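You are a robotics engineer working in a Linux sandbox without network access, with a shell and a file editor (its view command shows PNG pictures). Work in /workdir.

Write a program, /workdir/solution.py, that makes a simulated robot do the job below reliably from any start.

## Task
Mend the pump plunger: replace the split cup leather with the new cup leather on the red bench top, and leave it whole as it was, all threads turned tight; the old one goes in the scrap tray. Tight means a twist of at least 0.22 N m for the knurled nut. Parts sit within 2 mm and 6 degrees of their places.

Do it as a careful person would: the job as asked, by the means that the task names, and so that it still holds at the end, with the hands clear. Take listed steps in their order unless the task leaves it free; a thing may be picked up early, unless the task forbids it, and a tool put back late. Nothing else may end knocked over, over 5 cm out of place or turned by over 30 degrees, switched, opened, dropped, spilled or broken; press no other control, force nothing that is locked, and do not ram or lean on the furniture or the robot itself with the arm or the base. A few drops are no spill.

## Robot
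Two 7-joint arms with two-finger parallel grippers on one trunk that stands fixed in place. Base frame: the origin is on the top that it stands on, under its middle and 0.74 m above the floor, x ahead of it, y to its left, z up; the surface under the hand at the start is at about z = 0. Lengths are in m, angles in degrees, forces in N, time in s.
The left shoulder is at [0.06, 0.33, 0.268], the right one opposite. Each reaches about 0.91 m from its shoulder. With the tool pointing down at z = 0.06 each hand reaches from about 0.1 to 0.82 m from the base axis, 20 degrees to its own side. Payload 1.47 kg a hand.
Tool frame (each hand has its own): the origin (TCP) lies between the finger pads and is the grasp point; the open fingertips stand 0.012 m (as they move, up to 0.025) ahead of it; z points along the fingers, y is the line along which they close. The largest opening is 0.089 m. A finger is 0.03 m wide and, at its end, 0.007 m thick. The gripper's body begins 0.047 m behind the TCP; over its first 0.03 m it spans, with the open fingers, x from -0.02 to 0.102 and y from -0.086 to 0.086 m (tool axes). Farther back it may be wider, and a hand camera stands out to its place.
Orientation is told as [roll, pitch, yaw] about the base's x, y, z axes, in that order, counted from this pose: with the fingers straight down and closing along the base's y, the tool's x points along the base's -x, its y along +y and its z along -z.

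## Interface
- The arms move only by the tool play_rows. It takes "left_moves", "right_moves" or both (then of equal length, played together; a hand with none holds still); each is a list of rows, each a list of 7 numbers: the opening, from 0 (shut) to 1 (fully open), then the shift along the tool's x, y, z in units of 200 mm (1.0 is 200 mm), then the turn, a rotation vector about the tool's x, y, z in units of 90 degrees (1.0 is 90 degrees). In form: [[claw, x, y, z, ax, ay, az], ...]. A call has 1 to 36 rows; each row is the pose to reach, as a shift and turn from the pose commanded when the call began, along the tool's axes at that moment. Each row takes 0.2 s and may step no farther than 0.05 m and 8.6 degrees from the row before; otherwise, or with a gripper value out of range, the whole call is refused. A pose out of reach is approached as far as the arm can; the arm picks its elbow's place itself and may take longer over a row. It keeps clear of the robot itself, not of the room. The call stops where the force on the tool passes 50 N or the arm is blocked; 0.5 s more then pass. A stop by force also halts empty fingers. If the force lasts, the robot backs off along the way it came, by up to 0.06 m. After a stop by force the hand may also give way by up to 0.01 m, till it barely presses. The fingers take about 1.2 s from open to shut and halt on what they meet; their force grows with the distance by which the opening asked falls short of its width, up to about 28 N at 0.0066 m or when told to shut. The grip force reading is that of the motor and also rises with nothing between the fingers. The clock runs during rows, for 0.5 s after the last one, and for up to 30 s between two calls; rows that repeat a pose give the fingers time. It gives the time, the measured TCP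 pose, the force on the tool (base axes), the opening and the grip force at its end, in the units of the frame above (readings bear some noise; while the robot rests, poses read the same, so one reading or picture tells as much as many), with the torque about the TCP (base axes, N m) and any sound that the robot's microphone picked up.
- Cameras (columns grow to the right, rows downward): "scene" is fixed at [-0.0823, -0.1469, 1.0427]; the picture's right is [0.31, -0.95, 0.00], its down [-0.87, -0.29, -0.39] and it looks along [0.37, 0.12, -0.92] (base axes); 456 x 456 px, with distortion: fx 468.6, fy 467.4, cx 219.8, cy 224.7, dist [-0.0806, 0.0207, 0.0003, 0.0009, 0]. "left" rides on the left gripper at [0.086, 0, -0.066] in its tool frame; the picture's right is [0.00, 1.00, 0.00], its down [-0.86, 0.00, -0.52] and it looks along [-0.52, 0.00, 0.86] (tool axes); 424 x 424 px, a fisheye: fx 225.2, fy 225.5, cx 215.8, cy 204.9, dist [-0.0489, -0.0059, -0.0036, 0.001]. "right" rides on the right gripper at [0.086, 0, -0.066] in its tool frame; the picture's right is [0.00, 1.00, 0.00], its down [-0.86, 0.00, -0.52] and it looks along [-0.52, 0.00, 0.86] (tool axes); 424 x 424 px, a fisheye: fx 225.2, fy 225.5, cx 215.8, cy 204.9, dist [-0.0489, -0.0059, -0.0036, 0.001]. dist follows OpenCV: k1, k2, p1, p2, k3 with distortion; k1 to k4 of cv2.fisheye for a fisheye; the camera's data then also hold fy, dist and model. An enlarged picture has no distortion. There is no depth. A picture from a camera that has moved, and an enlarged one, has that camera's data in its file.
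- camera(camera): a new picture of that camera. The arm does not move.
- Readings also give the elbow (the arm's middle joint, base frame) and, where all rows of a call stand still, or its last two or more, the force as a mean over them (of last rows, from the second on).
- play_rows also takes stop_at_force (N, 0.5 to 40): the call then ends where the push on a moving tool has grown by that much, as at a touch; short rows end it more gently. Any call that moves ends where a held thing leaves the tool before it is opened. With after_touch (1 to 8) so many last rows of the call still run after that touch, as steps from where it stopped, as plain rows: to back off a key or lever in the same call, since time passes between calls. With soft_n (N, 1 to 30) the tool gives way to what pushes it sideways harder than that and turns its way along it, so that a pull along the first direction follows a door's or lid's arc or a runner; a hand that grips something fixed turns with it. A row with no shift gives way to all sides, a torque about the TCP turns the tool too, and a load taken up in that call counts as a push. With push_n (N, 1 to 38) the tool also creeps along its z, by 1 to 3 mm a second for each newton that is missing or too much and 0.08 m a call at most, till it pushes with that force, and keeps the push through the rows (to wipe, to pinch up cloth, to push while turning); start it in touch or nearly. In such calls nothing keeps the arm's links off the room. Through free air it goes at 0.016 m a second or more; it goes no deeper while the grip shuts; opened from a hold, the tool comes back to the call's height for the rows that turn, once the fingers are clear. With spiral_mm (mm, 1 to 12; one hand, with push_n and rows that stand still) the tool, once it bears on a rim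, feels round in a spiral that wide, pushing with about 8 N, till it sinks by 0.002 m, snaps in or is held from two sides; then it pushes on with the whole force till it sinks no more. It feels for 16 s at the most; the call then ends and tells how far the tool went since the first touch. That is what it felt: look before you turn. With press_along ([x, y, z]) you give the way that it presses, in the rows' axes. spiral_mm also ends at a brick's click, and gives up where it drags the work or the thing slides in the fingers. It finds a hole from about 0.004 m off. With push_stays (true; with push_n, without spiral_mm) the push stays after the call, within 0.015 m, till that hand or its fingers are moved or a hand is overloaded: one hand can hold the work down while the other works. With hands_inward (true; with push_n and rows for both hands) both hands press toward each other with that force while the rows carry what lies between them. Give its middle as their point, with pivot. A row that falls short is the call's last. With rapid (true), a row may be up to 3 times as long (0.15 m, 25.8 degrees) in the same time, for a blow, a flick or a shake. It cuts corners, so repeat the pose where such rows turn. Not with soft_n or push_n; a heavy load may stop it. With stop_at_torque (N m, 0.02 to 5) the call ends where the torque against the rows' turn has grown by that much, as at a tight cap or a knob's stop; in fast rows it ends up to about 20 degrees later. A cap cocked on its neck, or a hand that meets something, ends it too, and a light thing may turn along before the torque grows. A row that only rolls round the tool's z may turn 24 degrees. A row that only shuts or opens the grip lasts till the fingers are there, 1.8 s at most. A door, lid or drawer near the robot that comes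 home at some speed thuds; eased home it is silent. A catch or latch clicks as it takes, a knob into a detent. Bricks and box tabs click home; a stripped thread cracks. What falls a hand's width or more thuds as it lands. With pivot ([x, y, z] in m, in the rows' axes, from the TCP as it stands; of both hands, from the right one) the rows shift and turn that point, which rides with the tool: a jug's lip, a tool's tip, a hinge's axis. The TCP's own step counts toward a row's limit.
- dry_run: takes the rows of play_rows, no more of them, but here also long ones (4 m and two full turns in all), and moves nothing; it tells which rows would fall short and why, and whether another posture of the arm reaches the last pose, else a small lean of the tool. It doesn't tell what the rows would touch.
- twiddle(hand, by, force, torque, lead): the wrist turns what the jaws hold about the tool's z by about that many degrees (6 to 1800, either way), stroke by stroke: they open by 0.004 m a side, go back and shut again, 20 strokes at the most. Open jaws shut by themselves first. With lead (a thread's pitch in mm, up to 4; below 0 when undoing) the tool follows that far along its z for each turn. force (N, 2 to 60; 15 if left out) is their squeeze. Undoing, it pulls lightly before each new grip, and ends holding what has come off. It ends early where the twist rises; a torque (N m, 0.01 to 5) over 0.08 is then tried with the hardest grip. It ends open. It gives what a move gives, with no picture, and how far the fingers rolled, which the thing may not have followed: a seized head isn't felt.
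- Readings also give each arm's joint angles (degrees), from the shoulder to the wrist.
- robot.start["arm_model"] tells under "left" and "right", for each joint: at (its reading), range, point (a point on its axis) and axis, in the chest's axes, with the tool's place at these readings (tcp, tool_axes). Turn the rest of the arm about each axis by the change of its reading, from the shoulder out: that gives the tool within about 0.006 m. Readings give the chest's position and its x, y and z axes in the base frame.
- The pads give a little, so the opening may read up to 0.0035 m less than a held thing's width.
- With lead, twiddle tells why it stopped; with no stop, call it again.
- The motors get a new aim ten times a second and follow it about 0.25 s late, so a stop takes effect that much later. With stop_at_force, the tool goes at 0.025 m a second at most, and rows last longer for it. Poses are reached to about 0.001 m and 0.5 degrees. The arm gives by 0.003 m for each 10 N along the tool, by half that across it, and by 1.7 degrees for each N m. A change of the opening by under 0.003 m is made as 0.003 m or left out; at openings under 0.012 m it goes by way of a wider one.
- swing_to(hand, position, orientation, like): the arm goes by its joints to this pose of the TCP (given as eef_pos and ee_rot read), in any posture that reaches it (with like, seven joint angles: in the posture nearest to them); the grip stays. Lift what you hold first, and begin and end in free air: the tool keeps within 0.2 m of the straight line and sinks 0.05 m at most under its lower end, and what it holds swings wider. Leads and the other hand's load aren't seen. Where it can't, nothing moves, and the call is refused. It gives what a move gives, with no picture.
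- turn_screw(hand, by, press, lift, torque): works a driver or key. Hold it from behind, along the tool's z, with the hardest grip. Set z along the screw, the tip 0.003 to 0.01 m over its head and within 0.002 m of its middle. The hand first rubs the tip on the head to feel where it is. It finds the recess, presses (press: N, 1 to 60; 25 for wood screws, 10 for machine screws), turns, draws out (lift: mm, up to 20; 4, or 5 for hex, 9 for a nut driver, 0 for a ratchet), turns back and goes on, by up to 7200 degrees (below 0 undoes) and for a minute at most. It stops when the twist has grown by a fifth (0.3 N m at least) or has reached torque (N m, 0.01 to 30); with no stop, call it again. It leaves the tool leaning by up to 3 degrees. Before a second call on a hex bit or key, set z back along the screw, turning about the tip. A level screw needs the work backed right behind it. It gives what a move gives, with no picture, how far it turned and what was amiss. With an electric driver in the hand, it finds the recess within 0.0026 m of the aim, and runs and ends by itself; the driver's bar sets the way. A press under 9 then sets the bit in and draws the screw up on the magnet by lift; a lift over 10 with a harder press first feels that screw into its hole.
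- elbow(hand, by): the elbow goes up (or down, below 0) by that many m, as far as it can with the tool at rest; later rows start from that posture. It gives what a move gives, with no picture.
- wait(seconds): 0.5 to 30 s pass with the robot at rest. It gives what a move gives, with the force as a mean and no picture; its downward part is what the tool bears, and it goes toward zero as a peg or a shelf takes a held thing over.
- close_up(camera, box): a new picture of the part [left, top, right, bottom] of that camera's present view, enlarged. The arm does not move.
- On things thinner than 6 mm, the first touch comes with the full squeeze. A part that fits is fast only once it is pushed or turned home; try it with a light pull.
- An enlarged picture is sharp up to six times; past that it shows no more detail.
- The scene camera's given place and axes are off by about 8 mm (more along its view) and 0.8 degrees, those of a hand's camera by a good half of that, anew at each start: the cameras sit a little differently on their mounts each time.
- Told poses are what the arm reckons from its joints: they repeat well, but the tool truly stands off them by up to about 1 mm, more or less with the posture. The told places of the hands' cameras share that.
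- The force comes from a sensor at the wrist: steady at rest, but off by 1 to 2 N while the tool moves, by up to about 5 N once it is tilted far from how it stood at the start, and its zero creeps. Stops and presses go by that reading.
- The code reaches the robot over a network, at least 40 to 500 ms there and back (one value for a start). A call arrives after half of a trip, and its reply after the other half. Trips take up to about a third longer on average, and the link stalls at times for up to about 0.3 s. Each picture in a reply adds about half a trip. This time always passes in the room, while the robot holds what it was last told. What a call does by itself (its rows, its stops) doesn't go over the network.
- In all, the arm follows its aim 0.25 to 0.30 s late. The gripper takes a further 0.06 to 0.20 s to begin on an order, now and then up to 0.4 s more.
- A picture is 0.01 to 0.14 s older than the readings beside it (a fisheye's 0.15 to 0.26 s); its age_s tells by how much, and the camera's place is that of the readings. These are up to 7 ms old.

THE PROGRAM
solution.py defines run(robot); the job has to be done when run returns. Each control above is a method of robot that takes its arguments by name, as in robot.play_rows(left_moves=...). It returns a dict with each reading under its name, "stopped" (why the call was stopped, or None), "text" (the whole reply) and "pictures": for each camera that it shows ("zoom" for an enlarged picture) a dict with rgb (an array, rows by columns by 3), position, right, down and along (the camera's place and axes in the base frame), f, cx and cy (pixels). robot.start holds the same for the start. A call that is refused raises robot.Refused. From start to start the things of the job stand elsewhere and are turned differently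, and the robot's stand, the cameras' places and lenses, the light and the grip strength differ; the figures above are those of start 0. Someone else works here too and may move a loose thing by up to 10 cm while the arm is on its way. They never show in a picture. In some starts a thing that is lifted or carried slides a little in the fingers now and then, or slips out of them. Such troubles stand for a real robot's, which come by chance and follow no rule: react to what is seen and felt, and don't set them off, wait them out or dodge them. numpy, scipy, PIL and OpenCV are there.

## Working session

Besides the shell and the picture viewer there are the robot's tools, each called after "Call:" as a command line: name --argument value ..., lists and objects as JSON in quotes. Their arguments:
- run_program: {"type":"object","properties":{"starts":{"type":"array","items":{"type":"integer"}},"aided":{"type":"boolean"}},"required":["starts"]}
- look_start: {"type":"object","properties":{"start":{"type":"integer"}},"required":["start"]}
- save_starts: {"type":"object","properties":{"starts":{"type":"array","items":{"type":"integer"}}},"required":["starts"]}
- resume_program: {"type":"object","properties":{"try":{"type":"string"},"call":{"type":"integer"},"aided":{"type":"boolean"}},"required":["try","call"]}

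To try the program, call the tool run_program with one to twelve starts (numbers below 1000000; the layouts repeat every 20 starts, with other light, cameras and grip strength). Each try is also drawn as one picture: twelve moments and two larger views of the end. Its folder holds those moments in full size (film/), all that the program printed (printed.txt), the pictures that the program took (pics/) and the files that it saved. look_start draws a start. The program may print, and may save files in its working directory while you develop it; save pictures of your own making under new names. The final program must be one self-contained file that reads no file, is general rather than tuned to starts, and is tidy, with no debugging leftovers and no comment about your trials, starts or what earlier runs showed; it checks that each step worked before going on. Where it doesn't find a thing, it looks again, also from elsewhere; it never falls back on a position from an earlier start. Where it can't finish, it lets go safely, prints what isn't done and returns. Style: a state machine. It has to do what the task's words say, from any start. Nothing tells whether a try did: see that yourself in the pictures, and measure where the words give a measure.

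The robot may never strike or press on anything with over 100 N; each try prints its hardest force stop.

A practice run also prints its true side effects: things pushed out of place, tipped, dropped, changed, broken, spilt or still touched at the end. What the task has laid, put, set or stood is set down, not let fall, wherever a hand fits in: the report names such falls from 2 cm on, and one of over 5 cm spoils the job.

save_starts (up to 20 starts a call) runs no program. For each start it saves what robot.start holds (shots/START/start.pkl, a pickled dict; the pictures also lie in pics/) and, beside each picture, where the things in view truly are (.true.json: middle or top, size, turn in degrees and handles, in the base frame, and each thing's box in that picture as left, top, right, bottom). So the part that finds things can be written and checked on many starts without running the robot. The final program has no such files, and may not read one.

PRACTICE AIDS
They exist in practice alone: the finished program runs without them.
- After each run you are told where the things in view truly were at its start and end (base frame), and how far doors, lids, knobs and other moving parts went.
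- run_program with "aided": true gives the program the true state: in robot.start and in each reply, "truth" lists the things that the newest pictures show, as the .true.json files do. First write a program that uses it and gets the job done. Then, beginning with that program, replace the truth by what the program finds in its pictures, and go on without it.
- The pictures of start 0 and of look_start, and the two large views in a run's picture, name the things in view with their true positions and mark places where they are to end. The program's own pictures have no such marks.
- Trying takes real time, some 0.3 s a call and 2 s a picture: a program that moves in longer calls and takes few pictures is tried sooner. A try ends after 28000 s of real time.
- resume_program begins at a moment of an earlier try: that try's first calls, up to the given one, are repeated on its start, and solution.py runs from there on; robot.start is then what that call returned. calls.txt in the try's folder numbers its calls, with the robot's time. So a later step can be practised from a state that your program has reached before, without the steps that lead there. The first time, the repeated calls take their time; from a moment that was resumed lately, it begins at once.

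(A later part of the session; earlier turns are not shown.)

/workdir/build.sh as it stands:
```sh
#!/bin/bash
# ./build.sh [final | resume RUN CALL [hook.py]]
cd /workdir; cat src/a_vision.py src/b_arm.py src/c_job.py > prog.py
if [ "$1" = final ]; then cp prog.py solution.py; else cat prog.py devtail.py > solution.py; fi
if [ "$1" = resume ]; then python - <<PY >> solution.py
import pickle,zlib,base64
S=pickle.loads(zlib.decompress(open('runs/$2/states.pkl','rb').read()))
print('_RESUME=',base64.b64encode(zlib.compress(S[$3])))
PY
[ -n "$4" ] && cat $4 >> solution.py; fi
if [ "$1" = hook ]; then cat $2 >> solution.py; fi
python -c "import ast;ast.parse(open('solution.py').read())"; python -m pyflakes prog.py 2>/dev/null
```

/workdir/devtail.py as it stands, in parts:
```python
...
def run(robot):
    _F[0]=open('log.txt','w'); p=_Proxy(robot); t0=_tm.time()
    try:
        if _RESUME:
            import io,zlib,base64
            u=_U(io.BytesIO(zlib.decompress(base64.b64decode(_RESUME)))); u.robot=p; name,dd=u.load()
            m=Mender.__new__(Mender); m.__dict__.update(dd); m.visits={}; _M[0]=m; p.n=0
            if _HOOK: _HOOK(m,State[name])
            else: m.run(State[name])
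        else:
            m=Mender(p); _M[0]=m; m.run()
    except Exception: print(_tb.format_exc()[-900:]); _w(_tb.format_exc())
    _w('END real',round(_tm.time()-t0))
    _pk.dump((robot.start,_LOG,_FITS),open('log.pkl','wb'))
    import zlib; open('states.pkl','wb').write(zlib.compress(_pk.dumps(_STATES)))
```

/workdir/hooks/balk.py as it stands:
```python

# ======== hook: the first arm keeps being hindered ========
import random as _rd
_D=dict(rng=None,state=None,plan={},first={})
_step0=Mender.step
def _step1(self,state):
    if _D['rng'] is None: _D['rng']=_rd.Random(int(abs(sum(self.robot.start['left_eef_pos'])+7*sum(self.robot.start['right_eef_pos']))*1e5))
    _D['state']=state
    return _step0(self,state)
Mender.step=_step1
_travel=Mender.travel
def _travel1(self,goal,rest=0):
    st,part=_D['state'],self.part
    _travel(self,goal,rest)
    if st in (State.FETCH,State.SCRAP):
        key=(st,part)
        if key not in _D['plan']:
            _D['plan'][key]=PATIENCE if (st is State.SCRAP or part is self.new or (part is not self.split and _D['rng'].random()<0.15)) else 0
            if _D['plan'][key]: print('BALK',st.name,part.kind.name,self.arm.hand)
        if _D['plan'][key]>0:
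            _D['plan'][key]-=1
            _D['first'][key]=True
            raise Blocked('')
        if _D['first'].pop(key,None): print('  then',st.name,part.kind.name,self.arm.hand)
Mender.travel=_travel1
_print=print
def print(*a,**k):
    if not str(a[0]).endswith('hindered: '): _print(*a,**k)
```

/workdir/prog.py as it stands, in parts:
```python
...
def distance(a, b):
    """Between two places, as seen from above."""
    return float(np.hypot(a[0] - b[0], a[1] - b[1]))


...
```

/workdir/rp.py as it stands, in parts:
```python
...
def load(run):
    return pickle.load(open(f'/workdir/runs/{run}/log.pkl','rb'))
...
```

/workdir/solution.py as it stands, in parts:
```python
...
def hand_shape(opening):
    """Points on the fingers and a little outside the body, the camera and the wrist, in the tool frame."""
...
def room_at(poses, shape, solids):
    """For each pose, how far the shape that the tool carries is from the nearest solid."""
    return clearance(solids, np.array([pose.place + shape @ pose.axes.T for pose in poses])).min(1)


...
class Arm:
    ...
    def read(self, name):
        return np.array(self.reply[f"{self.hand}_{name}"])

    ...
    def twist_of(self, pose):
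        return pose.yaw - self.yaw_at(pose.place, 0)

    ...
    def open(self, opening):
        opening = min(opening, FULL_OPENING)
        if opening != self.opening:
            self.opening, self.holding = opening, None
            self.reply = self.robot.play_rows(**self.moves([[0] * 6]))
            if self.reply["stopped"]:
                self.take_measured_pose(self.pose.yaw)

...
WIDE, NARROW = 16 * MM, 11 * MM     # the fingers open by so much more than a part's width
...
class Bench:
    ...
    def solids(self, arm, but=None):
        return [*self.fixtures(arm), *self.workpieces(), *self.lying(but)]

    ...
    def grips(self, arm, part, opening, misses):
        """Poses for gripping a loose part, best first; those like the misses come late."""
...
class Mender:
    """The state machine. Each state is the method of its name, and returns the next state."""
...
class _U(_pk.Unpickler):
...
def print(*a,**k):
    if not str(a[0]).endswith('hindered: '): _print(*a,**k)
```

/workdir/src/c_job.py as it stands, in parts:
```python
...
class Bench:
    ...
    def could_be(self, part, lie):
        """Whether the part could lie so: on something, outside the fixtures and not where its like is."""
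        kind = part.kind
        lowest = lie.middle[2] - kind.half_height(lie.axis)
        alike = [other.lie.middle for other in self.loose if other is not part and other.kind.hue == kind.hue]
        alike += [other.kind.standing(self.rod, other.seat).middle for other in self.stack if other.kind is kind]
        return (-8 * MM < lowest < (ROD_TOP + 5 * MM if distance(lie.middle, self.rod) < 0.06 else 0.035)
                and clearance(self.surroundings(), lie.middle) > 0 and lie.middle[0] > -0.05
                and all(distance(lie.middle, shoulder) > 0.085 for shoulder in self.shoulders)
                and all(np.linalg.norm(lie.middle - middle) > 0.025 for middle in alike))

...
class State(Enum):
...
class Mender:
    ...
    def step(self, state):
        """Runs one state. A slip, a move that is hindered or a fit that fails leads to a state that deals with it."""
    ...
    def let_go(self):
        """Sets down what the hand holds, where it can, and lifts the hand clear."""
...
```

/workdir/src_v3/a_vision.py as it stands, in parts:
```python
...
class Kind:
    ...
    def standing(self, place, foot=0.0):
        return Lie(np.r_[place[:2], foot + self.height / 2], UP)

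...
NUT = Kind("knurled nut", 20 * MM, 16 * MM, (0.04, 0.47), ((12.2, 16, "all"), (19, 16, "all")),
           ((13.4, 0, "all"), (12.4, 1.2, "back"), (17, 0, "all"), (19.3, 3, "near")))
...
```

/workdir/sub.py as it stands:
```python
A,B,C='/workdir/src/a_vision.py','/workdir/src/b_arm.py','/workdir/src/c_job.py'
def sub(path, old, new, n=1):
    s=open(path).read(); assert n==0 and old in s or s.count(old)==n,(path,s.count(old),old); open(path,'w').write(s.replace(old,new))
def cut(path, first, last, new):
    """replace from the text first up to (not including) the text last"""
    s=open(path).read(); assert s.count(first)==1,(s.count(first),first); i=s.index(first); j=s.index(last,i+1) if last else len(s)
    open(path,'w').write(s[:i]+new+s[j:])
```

Call:
run_program --starts '[81000,81002,81001,81004,81006,81007,81009,81010,81011,81014,81015,81018]' --aided true

```text
start 81000: the program ran to its end; ended at 482 s after 308 calls; force stops 0; side effects: none; picture: runs/045_start81000/film.png
truly, at the start (base frame, m): cup leather middle [0.078, 0.111, 0.008], turned 87.0 degrees; brass spacer middle [0.22, -0.05, 0.085], turned -90.0 degrees; cup leather middle [0.22, -0.05, 0.094], turned -90.0 degrees; iron follower middle [0.22, -0.05, 0.109], turned -90.0 degrees; fibre washer middle [0.22, -0.05, 0.119], turned -90.0 degrees; knurled nut middle [0.22, -0.05, 0.129], turned -90.0 degrees; split cup leather middle [0.22, -0.05, 0.064], turned -90.0 degrees; plunger scrap top [0.23, -0.25, 0.004], turned -90.0 degrees; plunger leaflet middle [0.501, 0.054, 0.133], turned -97.0 degrees; scrap tray middle [0.23, -0.25, 0.014], turned -90.0 degrees
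truly, at the end (base frame, m): cup leather middle [0.078, 0.111, 0.008], turned 87.0 degrees; brass spacer middle [0.22, -0.05, 0.085], turned -90.0 degrees; cup leather middle [0.22, -0.05, 0.094], turned -90.0 degrees; iron follower middle [0.22, -0.05, 0.11], turned -90.0 degrees; fibre washer middle [0.22, -0.05, 0.119], turned -87.0 degrees; knurled nut middle [0.097, 0.254, 0.008], turned -156.0 degrees; split cup leather middle [0.22, -0.05, 0.064], turned -90.0 degrees; plunger scrap top [0.23, -0.25, 0.004], turned -90.0 degrees; plunger leaflet middle [0.501, 0.054, 0.133], turned -97.0 degrees
The knurled nut left the fingers.
Stopped: the knurled nut is not to be found. Not done: the split leather is not in the tray, the plunger is not put together with the new leather, the nut is not known to be tight.

start 81002: the program ran to its end; ended at 836 s after 447 calls; force stops 0; side effects: none; picture: runs/045_start81002/film.png
truly, at the start (base frame, m): cup leather middle [0.271, 0.262, 0.008], turned -90.0 degrees; brass spacer middle [0.403, 0.234, 0.085], turned -135.0 degrees; cup leather middle [0.403, 0.234, 0.094], turned -135.0 degrees; iron follower middle [0.403, 0.234, 0.109], turned -135.0 degrees; fibre washer middle [0.403, 0.234, 0.119], turned -135.0 degrees; knurled nut middle [0.403, 0.234, 0.129], turned -135.0 degrees; split cup leather middle [0.403, 0.234, 0.064], turned -135.0 degrees; plunger scrap top [0.269, 0.085, 0.004], turned -135.0 degrees; plunger leaflet middle [0.575, 0.071, 0.133], turned -133.0 degrees; scrap tray middle [0.269, 0.085, 0.014], turned -135.0 degrees
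truly, at the end (base frame, m): cup leather middle [0.403, 0.233, 0.064], turned -28.0 degrees; brass spacer middle [0.403, 0.233, 0.085], turned -138.0 degrees; cup leather middle [0.403, 0.234, 0.094], turned -56.0 degrees; iron follower middle [0.403, 0.233, 0.109], turned -139.0 degrees; fibre washer middle [0.404, 0.233, 0.119], turned -141.0 degrees; knurled nut middle [0.403, 0.234, 0.129], turned 18.0 degrees; split cup leather middle [0.268, 0.082, 0.012], turned -148.0 degrees; plunger scrap top [0.269, 0.085, 0.004], turned -135.0 degrees; plunger leaflet middle [0.575, 0.071, 0.133], turned -133.0 degrees; scrap tray middle [0.269, 0.085, 0.014], turned -135.0 degrees
BALK SCRAP split cup leather left
  then SCRAP split cup leather right
BALK FETCH cup leather left
  then FETCH cup leather right
BALK FETCH cup leather left
  then FETCH cup leather right
The plunger is mended.

start 81001: the program ran to its end; ended at 917 s after 468 calls; force stops 0; side effects: none; picture: runs/045_start81001/film.png
truly, at the start (base frame, m): cup leather middle [0.357, 0.334, 0.008], turned -137.0 degrees; brass spacer middle [0.332, 0.163, 0.085], turned -135.0 degrees; cup leather middle [0.332, 0.163, 0.094], turned -135.0 degrees; iron follower middle [0.332, 0.163, 0.109], turned -135.0 degrees; fibre washer middle [0.332, 0.163, 0.119], turned -135.0 degrees; knurled nut middle [0.332, 0.163, 0.129], turned -135.0 degrees; split cup leather middle [0.332, 0.163, 0.064], turned -135.0 degrees; plunger scrap top [0.198, 0.014, 0.004], turned -135.0 degrees; plunger leaflet middle [0.57, 0.08, 0.133], turned -120.0 degrees; scrap tray middle [0.198, 0.014, 0.014], turned -135.0 degrees
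truly, at the end (base frame, m): cup leather middle [0.332, 0.163, 0.064], turned -84.0 degrees; brass spacer middle [0.332, 0.163, 0.085], turned -135.0 degrees; cup leather middle [0.333, 0.163, 0.094], turned -177.0 degrees; iron follower middle [0.333, 0.162, 0.109], turned 159.0 degrees; fibre washer middle [0.333, 0.162, 0.119], turned -140.0 degrees; knurled nut middle [0.332, 0.163, 0.129], turned 4.0 degrees; split cup leather middle [0.2, 0.012, 0.012], turned -141.0 degrees; plunger scrap top [0.198, 0.014, 0.004], turned -135.0 degrees; plunger leaflet middle [0.57, 0.08, 0.133], turned -120.0 degrees; scrap tray middle [0.198, 0.014, 0.014], turned -135.0 degrees
BALK SCRAP split cup leather left
  then SCRAP split cup leather right
BALK FETCH cup leather left
  then FETCH cup leather right
BALK FETCH iron follower left
  then FETCH iron follower right
The plunger is mended.

start 81004: the program ran to its end; ended at 965 s after 522 calls; force stops 0; side effects: none; picture: runs/045_start81004/film.png
truly, at the start (base frame, m): cup leather middle [0.298, 0.231, 0.008], turned -130.0 degrees; brass spacer middle [0.262, 0.092, 0.085], turned -135.0 degrees; cup leather middle [0.262, 0.092, 0.094], turned -135.0 degrees; iron follower middle [0.262, 0.092, 0.109], turned -135.0 degrees; fibre washer middle [0.262, 0.092, 0.119], turned -135.0 degrees; knurled nut middle [0.262, 0.092, 0.129], turned -135.0 degrees; split cup leather middle [0.262, 0.092, 0.064], turned -135.0 degrees; plunger scrap top [0.127, -0.057, 0.004], turned -135.0 degrees; plunger leaflet middle [0.53, 0.049, 0.133], turned -139.0 degrees
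truly, at the end (base frame, m): cup leather middle [0.262, 0.092, 0.064], turned 126.0 degrees; brass spacer middle [0.262, 0.092, 0.085], turned -172.0 degrees; cup leather middle [0.262, 0.092, 0.094], turned -136.0 degrees; iron follower middle [0.262, 0.092, 0.109], turned -107.0 degrees; fibre washer middle [0.262, 0.092, 0.119], turned -136.0 degrees; knurled nut middle [0.262, 0.092, 0.129], turned 81.0 degrees; split cup leather middle [0.139, -0.063, 0.012], turned -171.0 degrees; plunger scrap top [0.127, -0.057, 0.004], turned -135.0 degrees; plunger leaflet middle [0.53, 0.049, 0.133], turned -139.0 degrees; scrap tray middle [0.127, -0.057, 0.014], turned -135.0 degrees
BALK SCRAP split cup leather left
  then SCRAP split cup leather right
BALK FETCH cup leather left
  then FETCH cup leather right
BALK FETCH brass spacer left
  then FETCH brass spacer right
BALK FETCH knurled nut left
  then FETCH knurled nut right
The plunger is mended.

start 81006: the program ran to its end; ended at 1179 s after 552 calls; force stops 0; side effects: none; picture: runs/045_start81006/film.png
truly, at the start (base frame, m): cup leather middle [0.221, 0.094, 0.008], turned -147.0 degrees; brass spacer middle [0.27, -0.1, 0.085], turned -90.0 degrees; cup leather middle [0.27, -0.1, 0.094], turned -90.0 degrees; iron follower middle [0.27, -0.1, 0.109], turned -90.0 degrees; fibre washer middle [0.27, -0.1, 0.119], turned -90.0 degrees; knurled nut middle [0.27, -0.1, 0.129], turned -90.0 degrees; split cup leather middle [0.27, -0.1, 0.064], turned -90.0 degrees; plunger scrap top [0.28, -0.3, 0.004], turned -90.0 degrees; plunger leaflet middle [0.522, 0.047, 0.133], turned -106.0 degrees; scrap tray middle [0.28, -0.3, 0.014], turned -90.0 degrees
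truly, at the end (base frame, m): cup leather middle [0.27, -0.1, 0.064], turned -169.0 degrees; brass spacer middle [0.27, -0.1, 0.085], turned 15.0 degrees; cup leather middle [0.27, -0.1, 0.094], turned -103.0 degrees; iron follower middle [0.27, -0.099, 0.109], turned -81.0 degrees; fibre washer middle [0.27, -0.1, 0.119], turned -134.0 degrees; knurled nut middle [0.27, -0.1, 0.129], turned 50.0 degrees; split cup leather middle [0.284, -0.307, 0.012], turned -44.0 degrees; plunger scrap top [0.28, -0.3, 0.004], turned -90.0 degrees; scrap tray middle [0.28, -0.3, 0.014], turned -90.0 degrees; plunger leaflet middle [0.522, 0.047, 0.133], turned -106.0 degrees
The iron follower left the fingers.
The iron follower left the fingers.
BALK SCRAP split cup leather right
  then SCRAP split cup leather left
BALK FETCH cup leather right
  then FETCH cup leather left
BALK FETCH brass spacer right
  then FETCH brass spacer left
BALK FETCH iron follower right
  then FETCH iron follower left
The fibre washer left the fingers.
The plunger is mended.

start 81007: the program ran to its end; ended at 739 s after 407 calls; force stops 0; side effects: none; picture: runs/045_start81007/film.png
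truly, at the start (base frame, m): cup leather middle [0.112, 0.073, 0.008], turned -53.0 degrees; brass spacer middle [0.22, 0.0, 0.085], turned -90.0 degrees; cup leather middle [0.22, 0.0, 0.094], turned -90.0 degrees; iron follower middle [0.22, 0.0, 0.109], turned -90.0 degrees; fibre washer middle [0.22, 0.0, 0.119], turned -90.0 degrees; knurled nut middle [0.22, 0.0, 0.129], turned -90.0 degrees; split cup leather middle [0.22, 0.0, 0.064], turned -90.0 degrees; plunger scrap top [0.23, -0.2, 0.004], turned -90.0 degrees; plunger leaflet middle [0.512, 0.159, 0.133], turned -90.0 degrees; scrap tray middle [0.23, -0.2, 0.014], turned -90.0 degrees
truly, at the end (base frame, m): cup leather middle [0.22, 0.0, 0.064], turned 41.0 degrees; brass spacer middle [0.22, 0.0, 0.085], turned -93.0 degrees; cup leather middle [0.22, 0.0, 0.094], turned -94.0 degrees; iron follower middle [0.22, 0.0, 0.109], turned -96.0 degrees; fibre washer middle [0.221, 0.0, 0.119], turned -98.0 degrees; knurled nut middle [0.22, 0.0, 0.129], turned 46.0 degrees; split cup leather middle [0.229, -0.201, 0.012], turned 13.0 degrees; plunger scrap top [0.23, -0.2, 0.004], turned -90.0 degrees; scrap tray middle [0.23, -0.2, 0.014], turned -90.0 degrees; plunger leaflet middle [0.512, 0.159, 0.133], turned -90.0 degrees
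BALK SCRAP split cup leather right
  then SCRAP split cup leather left
BALK FETCH cup leather right
  then FETCH cup leather left
The plunger is mended.

start 81009: the program ran to its end; ended at 885 s after 481 calls; force stops 0; side effects: none; picture: runs/045_start81009/film.png
truly, at the start (base frame, m): cup leather middle [0.149, 0.081, 0.008], turned -130.0 degrees; brass spacer middle [0.262, -0.092, 0.085], turned -45.0 degrees; cup leather middle [0.262, -0.092, 0.094], turned -45.0 degrees; iron follower middle [0.262, -0.092, 0.109], turned -45.0 degrees; fibre washer middle [0.262, -0.092, 0.119], turned -45.0 degrees; knurled nut middle [0.262, -0.092, 0.129], turned -45.0 degrees; split cup leather middle [0.262, -0.092, 0.064], turned -45.0 degrees; plunger scrap top [0.41, -0.226, 0.004], turned -45.0 degrees; plunger leaflet middle [0.462, 0.025, 0.133], turned -55.0 degrees; scrap tray middle [0.41, -0.226, 0.014], turned -45.0 degrees
truly, at the end (base frame, m): cup leather middle [0.262, -0.092, 0.064], turned 176.0 degrees; brass spacer middle [0.262, -0.092, 0.085], turned -18.0 degrees; cup leather middle [0.262, -0.092, 0.094], turned -49.0 degrees; iron follower middle [0.262, -0.092, 0.109], turned -125.0 degrees; fibre washer middle [0.262, -0.091, 0.119], turned -53.0 degrees; knurled nut middle [0.262, -0.092, 0.129], turned 153.0 degrees; split cup leather middle [0.409, -0.223, 0.012], turned 102.0 degrees; plunger scrap top [0.41, -0.226, 0.004], turned -45.0 degrees; plunger leaflet middle [0.462, 0.025, 0.133], turned -55.0 degrees; scrap tray middle [0.41, -0.226, 0.014], turned -45.0 degrees
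BALK SCRAP split cup leather right
  then SCRAP split cup leather left
BALK FETCH cup leather right
  then FETCH cup leather left
BALK FETCH iron follower right
  then FETCH iron follower left
The plunger is mended.

start 81010: the program ran to its end; ended at 726 s after 405 calls; force stops 0; side effects: none; picture: runs/045_start81010/film.png
truly, at the start (base frame, m): cup leather middle [0.215, 0.216, 0.008], turned -170.0 degrees; brass spacer middle [0.22, 0.05, 0.085], turned -90.0 degrees; cup leather middle [0.22, 0.05, 0.094], turned -90.0 degrees; iron follower middle [0.22, 0.05, 0.109], turned -90.0 degrees; fibre washer middle [0.22, 0.05, 0.119], turned -90.0 degrees; knurled nut middle [0.22, 0.05, 0.129], turned -90.0 degrees; split cup leather middle [0.22, 0.05, 0.064], turned -90.0 degrees; plunger scrap top [0.23, -0.15, 0.004], turned -90.0 degrees; plunger leaflet middle [0.5, 0.087, 0.133], turned -77.0 degrees; scrap tray middle [0.23, -0.15, 0.014], turned -90.0 degrees
truly, at the end (base frame, m): cup leather middle [0.22, 0.05, 0.064], turned 86.0 degrees; brass spacer middle [0.22, 0.05, 0.085], turned -52.0 degrees; cup leather middle [0.22, 0.05, 0.094], turned -163.0 degrees; iron follower middle [0.22, 0.05, 0.109], turned -93.0 degrees; fibre washer middle [0.221, 0.049, 0.119], turned -57.0 degrees; knurled nut middle [0.22, 0.05, 0.129], turned 65.0 degrees; split cup leather middle [0.237, -0.155, 0.012], turned 145.0 degrees; plunger scrap top [0.23, -0.15, 0.004], turned -90.0 degrees; plunger leaflet middle [0.5, 0.087, 0.133], turned -77.0 degrees; scrap tray middle [0.23, -0.15, 0.014], turned -90.0 degrees
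BALK SCRAP split cup leather left
  then SCRAP split cup leather right
BALK FETCH cup leather left
  then FETCH cup leather right
The plunger is mended.

start 81011: the program ran to its end; ended at 1124 s after 586 calls; force stops 0; side effects: none; picture: runs/045_start81011/film.png
truly, at the start (base frame, m): cup leather middle [0.173, 0.289, 0.008], turned -62.0 degrees; brass spacer middle [0.22, 0.05, 0.085], turned -90.0 degrees; cup leather middle [0.22, 0.05, 0.094], turned -90.0 degrees; iron follower middle [0.22, 0.05, 0.109], turned -90.0 degrees; fibre washer middle [0.22, 0.05, 0.119], turned -90.0 degrees; knurled nut middle [0.22, 0.05, 0.129], turned -90.0 degrees; split cup leather middle [0.22, 0.05, 0.064], turned -90.0 degrees; plunger scrap top [0.23, -0.15, 0.004], turned -90.0 degrees; plunger leaflet middle [0.51, 0.078, 0.133], turned -104.0 degrees
truly, at the end (base frame, m): cup leather middle [0.22, 0.05, 0.064], turned -10.0 degrees; brass spacer middle [0.221, 0.05, 0.085], turned -37.0 degrees; cup leather middle [0.22, 0.051, 0.094], turned -60.0 degrees; iron follower middle [0.221, 0.05, 0.109], turned -94.0 degrees; fibre washer middle [0.22, 0.05, 0.119], turned -96.0 degrees; knurled nut middle [0.22, 0.05, 0.129], turned 178.0 degrees; split cup leather middle [0.226, -0.147, 0.012], turned -124.0 degrees; plunger scrap top [0.23, -0.15, 0.004], turned -90.0 degrees; scrap tray middle [0.23, -0.15, 0.014], turned -90.0 degrees; plunger leaflet middle [0.51, 0.078, 0.133], turned -104.0 degrees
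BALK SCRAP split cup leather right
  then SCRAP split cup leather left
BALK FETCH cup leather left
  then FETCH cup leather left
BALK FETCH brass spacer right
  then FETCH brass spacer left
BALK FETCH cup leather right
  then FETCH cup leather left
BALK FETCH knurled nut right
  then FETCH knurled nut left
The plunger is mended.

start 81014: the program ran to its end; ended at 872 s after 453 calls; force stops 0; side effects: none; picture: runs/045_start81014/film.png
truly, at the start (base frame, m): cup leather middle [0.252, 0.153, 0.008], turned 45.0 degrees; brass spacer middle [0.27, -0.1, 0.085], turned -90.0 degrees; cup leather middle [0.27, -0.1, 0.094], turned -90.0 degrees; iron follower middle [0.27, -0.1, 0.109], turned -90.0 degrees; fibre washer middle [0.27, -0.1, 0.119], turned -90.0 degrees; knurled nut middle [0.27, -0.1, 0.129], turned -90.0 degrees; split cup leather middle [0.27, -0.1, 0.064], turned -90.0 degrees; plunger scrap top [0.28, -0.3, 0.004], turned -90.0 degrees; plunger leaflet middle [0.545, 0.023, 0.133], turned -73.0 degrees; scrap tray middle [0.28, -0.3, 0.014], turned -90.0 degrees
truly, at the end (base frame, m): cup leather middle [0.27, -0.1, 0.064], turned 0.0 degrees; brass spacer middle [0.27, -0.1, 0.085], turned -82.0 degrees; cup leather middle [0.27, -0.1, 0.094], turned -94.0 degrees; iron follower middle [0.271, -0.1, 0.109], turned -103.0 degrees; fibre washer middle [0.27, -0.099, 0.119], turned -135.0 degrees; knurled nut middle [0.27, -0.1, 0.129], turned 64.0 degrees; split cup leather middle [0.283, -0.3, 0.012], turned -33.0 degrees; plunger scrap top [0.28, -0.3, 0.004], turned -90.0 degrees; scrap tray middle [0.28, -0.3, 0.014], turned -90.0 degrees; plunger leaflet middle [0.545, 0.023, 0.133], turned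 -73.0 degrees
BALK SCRAP split cup leather right
  then SCRAP split cup leather left
BALK FETCH cup leather right
  then FETCH cup leather left
BALK FETCH fibre washer right
  then FETCH fibre washer left
The plunger is mended.

start 81015: the program ran to its end; ended at 1108 s after 562 calls; force stops 0; side effects: none; picture: runs/045_start81015/film.png
truly, at the start (base frame, m): cup leather middle [0.222, 0.086, 0.008], turned -128.0 degrees; brass spacer middle [0.27, -0.1, 0.085], turned -90.0 degrees; cup leather middle [0.27, -0.1, 0.094], turned -90.0 degrees; iron follower middle [0.27, -0.1, 0.109], turned -90.0 degrees; fibre washer middle [0.27, -0.1, 0.119], turned -90.0 degrees; knurled nut middle [0.27, -0.1, 0.129], turned -90.0 degrees; split cup leather middle [0.27, -0.1, 0.064], turned -90.0 degrees; plunger scrap top [0.28, -0.3, 0.004], turned -90.0 degrees; scrap tray middle [0.28, -0.3, 0.014], turned -90.0 degrees; plunger leaflet middle [0.496, -0.123, 0.133], turned -99.0 degrees
truly, at the end (base frame, m): cup leather middle [0.27, -0.1, 0.064], turned -163.0 degrees; cup leather middle [0.27, -0.1, 0.094], turned -112.0 degrees; iron follower middle [0.27, -0.099, 0.109], turned -127.0 degrees; fibre washer middle [0.271, -0.1, 0.119], turned -94.0 degrees; knurled nut middle [0.27, -0.1, 0.129], turned 63.0 degrees; split cup leather middle [0.283, -0.303, 0.012], turned -89.0 degrees; plunger scrap top [0.28, -0.3, 0.004], turned -90.0 degrees; plunger leaflet middle [0.496, -0.123, 0.133], turned -99.0 degrees; scrap tray middle [0.28, -0.3, 0.014], turned -90.0 degrees
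The iron follower left the fingers.
BALK SCRAP split cup leather right
  then SCRAP split cup leather left
BALK FETCH cup leather right
  then FETCH cup leather left
BALK FETCH cup leather right
  then FETCH cup leather left
BALK FETCH iron follower right
  then FETCH iron follower left
The iron follower left the fingers.
The knurled nut left the fingers.
The plunger is mended.

start 81018: the program ran to its end; ended at 774 s after 424 calls; force stops 0; side effects: none; picture: runs/045_start81018/film.png
truly, at the start (base frame, m): cup leather middle [0.225, 0.262, 0.008], turned 61.0 degrees; brass spacer middle [0.22, 0.1, 0.085], turned -90.0 degrees; cup leather middle [0.22, 0.1, 0.094], turned -90.0 degrees; iron follower middle [0.22, 0.1, 0.109], turned -90.0 degrees; fibre washer middle [0.22, 0.1, 0.119], turned -90.0 degrees; knurled nut middle [0.22, 0.1, 0.129], turned -90.0 degrees; split cup leather middle [0.22, 0.1, 0.064], turned -90.0 degrees; plunger scrap top [0.23, -0.1, 0.004], turned -90.0 degrees; plunger leaflet middle [0.528, 0.278, 0.133], turned -101.0 degrees; scrap tray middle [0.23, -0.1, 0.014], turned -90.0 degrees
truly, at the end (base frame, m): cup leather middle [0.22, 0.1, 0.064], turned 89.0 degrees; brass spacer middle [0.221, 0.1, 0.085], turned -91.0 degrees; cup leather middle [0.22, 0.1, 0.094], turned -82.0 degrees; iron follower middle [0.22, 0.1, 0.109], turned -93.0 degrees; fibre washer middle [0.221, 0.1, 0.119], turned -105.0 degrees; knurled nut middle [0.22, 0.1, 0.129], turned 61.0 degrees; split cup leather middle [0.23, -0.103, 0.012], turned -178.0 degrees; plunger scrap top [0.23, -0.1, 0.004], turned -90.0 degrees; scrap tray middle [0.23, -0.1, 0.014], turned -90.0 degrees; plunger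 leaflet middle [0.528, 0.278, 0.133], turned -101.0 degrees
BALK SCRAP split cup leather right
  then SCRAP split cup leather left
BALK FETCH cup leather right
  then FETCH cup leather left
The plunger is mended.
```

```bash
cd /workdir; n=$(grep -n "^PARK" runs/045_start81000/log.txt | head -1 | cut -d: -f1); sed -n "$((n-6)),$((n+22))p" runs/045_start81000/log.txt | cut -c1-250; echo ...; grep -c "" runs/045_start81000/log.txt; grep "FIT" runs/045_start81000/log.txt | awk '{print}' | tail -n +16 | awk '$0 ~ /m 0\.[5-9]/' | cut -c1-140 | head -30
```

```text
  108 [186.3]  r p[0.2201, -0.05, 0.1555] r[0.1, -0.1, -19.5] F[-0.1, 0.0, 0.4] Mz0.01 g0.0561 j[67, -24, -7, 153, -4, 51, -97] T[0.22, -0.05, 0.137] y-132 t0    E r0.1 t-0.1 z0.4
  109 [188.9]  r p[0.2199, -0.0494, 0.1553] r[0.1, -0.1, 140.0] F[-0.4, 0.2, 0.4] Mz0.0 g0.0561 j[32, -26, 28, 152, 15, 53, 88] T[0.22, -0.05, 0.137] y-132 t0   
  110 [190.6]  r p[0.2198, -0.0496, 0.1551] r[0.2, -0.1, 140.3] F[-0.4, 0.3, 0.6] Mz0.01 g0.0396 j[32, -26, 28, 152, 15, 53, 88] T[0.22, -0.05, 0.137] y-132 t0   
  111 [191.6]  r p[0.2198, -0.0496, 0.1551] r[0.2, -0.1, 140.3] F[0.2, 1.4, -2.3] Mz0.01 g0.0396 j[32, -26, 28, 152, 15, 53, 88] T[0.22, -0.05, 0.137] y-132 t0    E r0.3 t0.4 z-1.6
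  112 [194.2]  r p[0.22, -0.0502, 0.1567] r[-0.1, -0.3, -19.6] F[-0.4, 0.2, -0.8] Mz0.0 g0.0396 j[67, -24, -7, 152, -4, 51, -97] T[0.22, -0.05, 0.138] y68 t1   
  113 [196.5]  r p[0.2201, -0.0504, 0.1625] r[-0.1, -0.3, -19.5] F[-0.5, 0.0, -0.7] Mz0.01 g0.0396 j[67, -24, -6, 152, -4, 52, -97] T[0.22, -0.05, 0.144] y68 t1 [6]   E r-0.3 t-0.3 z-0.2
PARK knurled nut @ 113
   114 dry every row is in reach
  115 [199.3]  r p[0.2198, 0.0008, 0.1701] r[0.1, -0.1, -50.1] F[-0.4, 0.0, 0.2] Mz0.01 g0.0 j[64, -15, 0, 143, 0, 52, -66] T[0.118, 0.223, 0.021] y-118 t110  stopped in row 7 (right hand): the held thing left the tool; the commanded pose is now the 
SEARCH knurled nut @ 115
  116 [201.1]  r p[0.2199, 0.0009, 0.1701] r[0.1, 0.0, -50.0] F[-0.5, 0.1, 0.3] Mz0.01 g0.0507 j[64, -15, 0, 143, 0, 52, -66] T[0.097, 0.254, 0.008] y-156 t0   
  117 [203.1]  r p[0.2196, 0.0009, 0.2004] r[0.1, 0.0, -50.0] F[-0.3, 0.1, 0.2] Mz0.0 g0.0507 j[64, -18, 1, 140, 0, 58, -66] T[0.097, 0.254, 0.008] y-156 t0 [20]   E r0.0 t0.2 z0.4
  118 [204.8]  r p[0.2197, 0.0009, 0.2003] r[0.1, 0.0, -50.0] F[-0.7, 0.0, 0.2] Mz0.0 g0.0888 j[64, -18, 1, 140, 0, 58, -66] T[0.097, 0.254, 0.008] y-156 t0   
   119 dry every row is in reach
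  120 [208.2]  r p[0.2548, 0.0732, 0.1998] r[-0.3, 0.0, -115.6] F[-0.4, 0.0, 0.3] Mz0.0 g0.0888 j[57, -2, 7, 124, 1, 58, -1] T[0.097, 0.254, 0.008] y-156 t0    E r0.4 t-0.0 z-0.2
   121 camera
   122 close_up
    FIT level knurled nut [96.9, 253.9, 8.0] t 0 az -5 exp [98.0, 252.0, 8.0] m 0.87 c 1.0
    FIT level knurled nut [96.3, 255.6, 8.0] t 180 az 80 exp [98.0, 252.0, 8.0] m 0.62 c 1.0
   123 close_up
    FIT level knurled nut [247.8, 7.7, 8.0] t 0 az -143 exp [248.0, 12.0, 8.0] m 0.19 c 0.34
    FIT level knurled nut [253.3, 13.2, 8.0] t 180 az 36 exp [248.0, 12.0, 8.0] m 0.18 c 0.2
   124 close_up
    FIT loose knurled nut [101.0, 251.6, 13.0] t 2 az 106 exp [97.9, 253.5, 8.7] m 0.89 c 1.0
    FIT loose knurled nut [90.7, 256.9, 15.0] t 83 az -28 exp [92.0, 256.1, 14.3] m 0.88 c 0.53
    FIT loose knurled nut [97.0, 256.2, 7.6] t 173 az 30 exp [97.9, 253.5, 8.7] m 0.63 c 1.0
    FIT loose knurled nut [66.8, 269.9, -15.5] t 96 az 152 exp [92.2, 257.7, 14.8] m 0.64 c 0.65
    FIT loose knurled nut [95.4, 255.8, 19.9] t 83 az -32 exp [93.1, 257.3, 13.9] m 0.88 c 0.53
    FIT loose knurled nut [114.3, 243.3, 30.2] t 152 az 149 exp [108.1, 246.5, 19.8] m 0.69 c 0.99
...
563
    FIT level knurled nut [219.8, -49.9, 129.4] t 0 az -95 exp [220.0, -50.0, 129.0] m 0.73 c 1.0
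    FIT level knurled nut [96.9, 253.9, 8.0] t 0 az -5 exp [98.0, 252.0, 8.0] m 0.87 c 1.0
    FIT level knurled nut [96.3, 255.6, 8.0] t 180 az 80 exp [98.0, 252.0, 8.0] m 0.62 c 1.0
    FIT loose knurled nut [101.0, 251.6, 13.0] t 2 az 106 exp [97.9, 253.5, 8.7] m 0.89 c 1.0
    FIT loose knurled nut [90.7, 256.9, 15.0] t 83 az -28 exp [92.0, 256.1, 14.3] m 0.88 c 0.53
    FIT loose knurled nut [97.0, 256.2, 7.6] t 173 az 30 exp [97.9, 253.5, 8.7] m 0.63 c 1.0
    FIT loose knurled nut [66.8, 269.9, -15.5] t 96 az 152 exp [92.2, 257.7, 14.8] m 0.64 c 0.65
    FIT loose knurled nut [95.4, 255.8, 19.9] t 83 az -32 exp [93.1, 257.3, 13.9] m 0.88 c 0.53
    FIT loose knurled nut [114.3, 243.3, 30.2] t 152 az 149 exp [108.1, 246.5, 19.8] m 0.69 c 0.99
    FIT loose knurled nut [212.3, -49.2, 109.6] t 147 az -139 exp [210.8, -53.6, 108.7] m 0.5 c 0.0
    FIT level knurled nut [96.2, 254.6, 8.0] t 0 az -82 exp [98.0, 252.0, 8.0] m 0.87 c 1.0
    FIT level knurled nut [98.6, 239.9, 8.0] t 180 az -106 exp [98.0, 252.0, 8.0] m 0.5 c 0.4
    FIT loose knurled nut [96.4, 253.9, 8.9] t 1 az -152 exp [96.6, 253.4, 9.4] m 0.84 c 1.0
    FIT loose knurled nut [95.0, 261.4, 15.6] t 84 az -80 exp [95.2, 259.6, 15.2] m 0.84 c 0.47
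    FIT loose knurled nut [99.5, 239.1, 26.9] t 139 az 101 exp [98.7, 240.7, 19.7] m 0.5 c 1.0
    FIT loose knurled nut [99.0, 240.5, 23.2] t 23 az -79 exp [95.8, 253.2, 9.4] m 0.53 c 1.0
    FIT level knurled nut [96.2, 253.3, 8.0] t 0 az 113 exp [98.0, 254.0, 8.0] m 0.84 c 1.0
    FIT level knurled nut [94.4, 253.9, 8.0] t 180 az 127 exp [98.0, 254.0, 8.0] m 0.51 c 1.0
    FIT level knurled nut [119.9, 248.5, 8.0] t 0 az -65 exp [128.0, 250.0, 8.0] m 0.5 c 0.41
    FIT level knurled nut [121.1, 250.6, 8.0] t 180 az -18 exp [128.0, 250.0, 8.0] m 0.53 c 0.39
    FIT loose knurled nut [95.8, 253.3, 7.8] t 0 az -24 exp [97.3, 252.9, 8.8] m 0.81 c 1.0
    FIT loose knurled nut [88.7, 254.1, 18.5] t 112 az -6 exp [100.3, 253.4, 26.3] m 0.8 c 0.5
    FIT loose knurled nut [101.5, 252.3, 13.1] t 178 az -24 exp [96.4, 252.8, 10.1] m 0.52 c 1.0
    FIT loose knurled nut [58.5, 256.9, -2.5] t 63 az 174 exp [90.4, 255.9, 19.4] m 0.59 c 0.55
    FIT loose knurled nut [113.5, 251.7, 19.4] t 126 az 174 exp [108.5, 251.5, 14.1] m 0.57 c 0.91
    FIT loose knurled nut [127.0, 250.4, 27.1] t 22 az -5 exp [107.3, 252.0, 15.9] m 0.51 c 0.93
    FIT loose knurled nut [97.8, 253.1, 9.1] t 0 az 119 exp [117.3, 251.6, 22.8] m 0.82 c 1.0
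    FIT loose knurled nut [91.0, 253.7, 20.0] t 112 az -5 exp [110.8, 251.4, 32.2] m 0.81 c 0.49
    FIT loose knurled nut [62.4, 256.6, 0.0] t 63 az 174 exp [109.9, 251.8, 33.7] m 0.57 c 0.54
    FIT loose knurled nut [130.7, 250.1, 31.7] t 126 az 175 exp [128.9, 250.1, 28.8] m 0.62 c 0.8
```

View /workdir/runs/045_start81000/film.png

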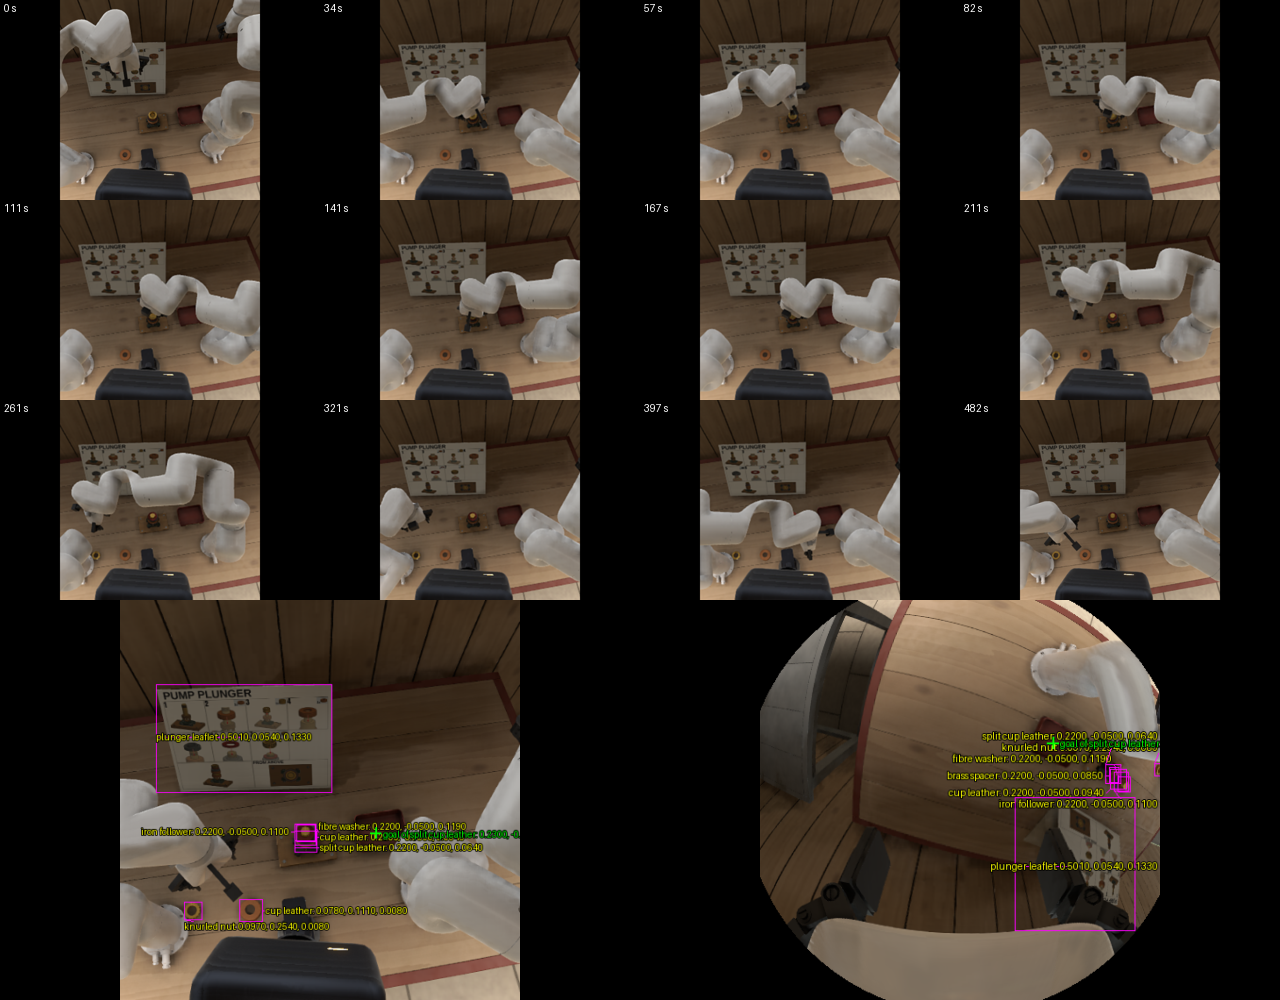

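```bash
cd /workdir; grep -n "^[A-Z]* = Kind\|^[A-Z]* = " src/a_vision.py | head -30; cat > tmp/g1.py <<'E'
import pickle,zlib,io,sys,numpy as np
sys.path.insert(0,'.')
import solution as S
from solution import *
st=pickle.loads(zlib.decompress(open('runs/045_start81000/states.pkl','rb').read()))
u=S._U(io.BytesIO(st[115])); u.robot=None; name,dd=u.load()
m=Mender.__new__(Mender); m.__dict__.update(dd)
p=m.part; p.lie=NUT.standing((0.097,0.254))
for arm in m.arms:
    g=m.bench.grips(arm,p,p.width+NARROW,[])
    print(arm.hand,len(g))
    for s in g[:8]: print('  ',np.round(s.place,3),round(arm.twist_of(s)),s.lean,round(float(room_at([s],hand_shape(p.width+NARROW),m.bench.solids(arm,p))[0]),4))
E
python tmp/g1.py
```

```text
20:MM = 0.001
21:UP = np.array([0.0, 0.0, 1.0])
94:LEATHER = Kind("cup leather", 27 * MM, 16 * MM, (0.18, 0.16),
98:SPLIT = replace(LEATHER, name="split cup leather", hue=(-0.10, -0.22))
99:SPACER = Kind("brass spacer", 22.5 * MM, 26 * MM, (0.04, 0.47),
102:FOLLOWER = Kind("iron follower", 25 * MM, 15 * MM, (-0.25, -0.30),
105:WASHER = Kind("fibre washer", 21.5 * MM, 4 * MM, (0.55, -0.15),
107:NUT = Kind("knurled nut", 20 * MM, 16 * MM, (0.04, 0.47), ((12.2, 16, "all"), (19, 16, "all")),
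111:ARCS = {"all": np.arange(0, 360, 6), "near": np.arange(-60, 61, 4), "far": np.arange(108, 253, 4),
left 6
   [0.099 0.249 0.031] 0 -28 0.0027
   [0.1   0.25  0.031] 9 -28 0.0006
   [0.098 0.249 0.031] -9 -28 -0.0008
   [0.096 0.255 0.031] 0 -28 -0.0006
   [0.101 0.25  0.031] 19 -28 -0.004
   [0.098 0.249 0.031] -19 -28 -0.004
right 0
```

```bash
cd /workdir; cat > tmp/e3.py <<'E'
from sub import *
sub(C, '''distance(lie.middle, shoulder) > 0.085 for''', '''distance(lie.middle, shoulder) > 0.07 for''')
s=open('devtail.py').read()
s=s.replace('''            else: m.run(State[name])
''','''            else:
                st=State[name]
                try:
                    while st is not State.DONE: st=m.step(st)
                    print('mended')
                except Stuck as e: m.let_go(); print('STUCK',e)
''')
open('devtail.py','w').write(s)
E
PYTHONPATH=. python tmp/e3.py; ./build.sh resume 045_start81000 115
```

```text
(no output)
```

Call:
resume_program --try "045_start81000" --call 115 --aided true

```text
start 81000: the program ran to its end; ended at 744 s after 259 calls; force stops 0; side effects: none; picture: runs/046_start81000/film.png
truly, at the start (base frame, m): cup leather middle [0.078, 0.111, 0.008], turned 87.0 degrees; brass spacer middle [0.22, -0.05, 0.085], turned -90.0 degrees; cup leather middle [0.22, -0.05, 0.094], turned -90.0 degrees; iron follower middle [0.22, -0.05, 0.109], turned -90.0 degrees; fibre washer middle [0.22, -0.05, 0.119], turned -90.0 degrees; knurled nut middle [0.22, -0.05, 0.129], turned -90.0 degrees; split cup leather middle [0.22, -0.05, 0.064], turned -90.0 degrees; plunger scrap top [0.23, -0.25, 0.004], turned -90.0 degrees; plunger leaflet middle [0.501, 0.054, 0.133], turned -97.0 degrees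; scrap tray middle [0.23, -0.25, 0.014], turned -90.0 degrees
truly, at the end (base frame, m): cup leather middle [0.22, -0.05, 0.064], turned 98.0 degrees; brass spacer middle [0.22, -0.05, 0.085], turned -92.0 degrees; cup leather middle [0.221, -0.05, 0.094], turned -93.0 degrees; iron follower middle [0.221, -0.05, 0.109], turned -95.0 degrees; fibre washer middle [0.22, -0.05, 0.119], turned -93.0 degrees; knurled nut middle [0.22, -0.05, 0.129], turned 28.0 degrees; split cup leather middle [0.229, -0.25, 0.012], turned 92.0 degrees; plunger scrap top [0.23, -0.25, 0.004], turned -90.0 degrees; scrap tray middle [0.23, -0.25, 0.014], turned -90.0 degrees; plunger leaflet middle [0.501, 0.054, 0.133], turned -97.0 degrees
SCRAP was hindered: a pose is out of reach
mended
```

```bash
cd /workdir; n=$(grep -n "^FETCH knurled" runs/046_start81000/log.txt | head -1 | cut -d: -f1); sed -n "$((n)),$((n+26))p" runs/046_start81000/log.txt | cut -c1-215
```

```text
FETCH knurled nut @ 171
  172 [556.4]  r p[0.2201, -0.0501, 0.3802] r[-0.1, 0.0, -119.9] F[0.0, 0.0, 0.1] Mz-0.01 g0.0588 j[36, -31, 16, 119, 8, 91, -9] T[0.097, 0.254, 0.008] y-156 t0    E r-0.0 t-0.2 z0.2
  173 [559.9] swing r p[0.2515, -0.4907, 0.4397] r[0.1, -0.2, 20.1] F[-0.1, -0.2, 0.0] Mz0.0 g0.0588 j[-43, -38, 2, 115, 1, 104, 118] T[0.097, 0.254, 0.008] y-156 t0   
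  174 [563.3] swing l p[0.2496, 0.1396, 0.3807] r[0.0, 0.2, 134.7] F[0.4, 0.6, -0.2] Mz0.0 g0.0648 j[44, -39, 1, 126, 1, 94, -1] T[0.097, 0.254, 0.008] y-156 t0   
  175 [564.8]  l p[0.2496, 0.1398, 0.3804] r[0.1, 0.2, 134.8] F[0.3, 0.5, -0.4] Mz0.0 g0.0507 j[43, -39, 1, 126, 1, 94, -1] T[0.097, 0.254, 0.008] y-156 t0   
   176 dry every row is in reach
  177 [569.9]  l p[0.11, 0.2259, 0.0796] r[0.0, -28.0, 115.7] F[0.1, 0.4, -0.2] Mz0.01 g0.0507 j[52, -34, 15, 173, 8, 70, -7] T[0.097, 0.254, 0.008] y-156 t0    E r-0.2 t-0.1 z0.4
   178 close_up
    FIT level knurled nut [96.4, 254.1, 8.1] t 0 az -52 exp [96.7, 253.8, 8.0] m 0.86 c 1.0
    FIT level knurled nut [96.7, 255.7, 8.2] t 180 az 93 exp [96.7, 253.8, 8.0] m 0.32 c 1.0
  179 [573.9]  l p[0.0986, 0.2494, 0.0304] r[0.0, -28.1, 115.7] F[0.4, 0.0, -0.3] Mz0.02 g0.0507 j[53, -28, 16, 180, 10, 56, -6] T[0.097, 0.254, 0.008] y-156 t0 [6]   E r-0.1 t-0.1 z-0.2
  180 [575.3]  l p[0.0988, 0.2493, 0.0305] r[0.0, -28.0, 115.8] F[0.6, 0.0, 0.0] Mz0.02 g0.0396 j[53, -28, 16, 180, 10, 56, -6] T[0.097, 0.254, 0.008] y-156 t0   
  181 [578.5]  l p[0.1096, 0.2264, 0.079] r[0.0, -28.0, 115.8] F[0.5, 0.3, -1.3] Mz0.03 g0.0396 j[52, -35, 15, 173, 8, 70, -7] T[0.107, 0.231, 0.057] y-156 t0 [15]   E r-0.4 t-0.1 z-0.2
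PARK knurled nut @ 181
   182 dry every row is in reach
  183 [583.9]  l p[0.2718, 0.0989, 0.0789] r[-0.2, -28.0, -112.4] F[0.3, 0.2, -1.0] Mz-0.02 g0.0396 j[29, -14, 6, 162, 52, 38, 59] T[0.27, 0.094, 0.056] y-24 t0    E r-0.2 t0.1 z-0.3
  184 [588.5]  l p[0.2623, 0.0745, 0.0305] r[-0.2, -28.0, -112.4] F[0.8, 0.9, -0.5] Mz-0.03 g0.0396 j[34, -1, 10, 159, 69, 28, 48] T[0.26, 0.069, 0.008] y-24 t0 [4] STOP 19   E r0.3 t0.3 z-0.0
  185 [590.2]  l p[0.2623, 0.0745, 0.0305] r[-0.2, -28.0, -112.4] F[0.7, 0.6, 0.1] Mz-0.03 g0.0555 j[34, -1, 10, 159, 69, 28, 48] T[0.26, 0.069, 0.008] y-24 t0   
  186 [591.6]  l p[0.2719, 0.099, 0.0793] r[0.2, -28.0, -112.4] F[0.6, 0.4, 0.2] Mz-0.02 g0.0555 j[29, -15, 6, 163, 52, 37, 59] T[0.26, 0.069, 0.008] y-24 t0    E r-0.2 t0.3 z0.1
DECIDE knurled nut @ 186
FETCH knurled nut @ 186
  187 [594.8]  l p[0.2713, 0.0994, 0.3799] r[0.1, -27.9, -112.4] F[0.8, 0.7, 0.3] Mz-0.03 g0.0555 j[22, -38, 3, 130, 30, 87, 91] T[0.26, 0.069, 0.008] y-24 t0    E r-0.9 t0.1 z-0.1
  188 [597.0] swing l p[0.251, 0.4913, 0.4401] r[-0.1, 0.0, -19.9] F[0.3, 0.4, 0.0] Mz-0.02 g0.0555 j[-43, -38, 2, 114, 1, 104, 118] T[0.26, 0.069, 0.008] y-24 t0   
  189 [600.4] swing r p[0.2498, -0.1401, 0.3797] r[-0.2, 0.0, -135.0] F[-0.4, -0.1, -0.1] Mz0.0 g0.0588 j[44, -39, 1, 126, 1, 94, -1] T[0.26, 0.069, 0.008] y-24 t0   
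  190 [601.9]  r p[0.2499, -0.1403, 0.3798] r[-0.2, 0.0, -135.1] F[-0.3, 0.0, 0.2] Mz0.0 g0.0507 j[43, -39, 1, 126, 1, 94, -1] T[0.26, 0.069, 0.008] y-24 t0   
   191 dry every row is in reach
  192 [607.3]  r p[0.2596, 0.0698, 0.0814] r[0.1, -0.1, -96.6] F[-0.1, -0.2, 0.2] Mz0.0 g0.0507 j[52, 9, 12, 133, -3, 38, -18] T[0.26, 0.069, 0.008] y-24 t0    E r-0.3 t0.3 z0.0
```

```bash
cd /workdir; ./build.sh hook hooks/balk.py
```

```text
(no output)
```

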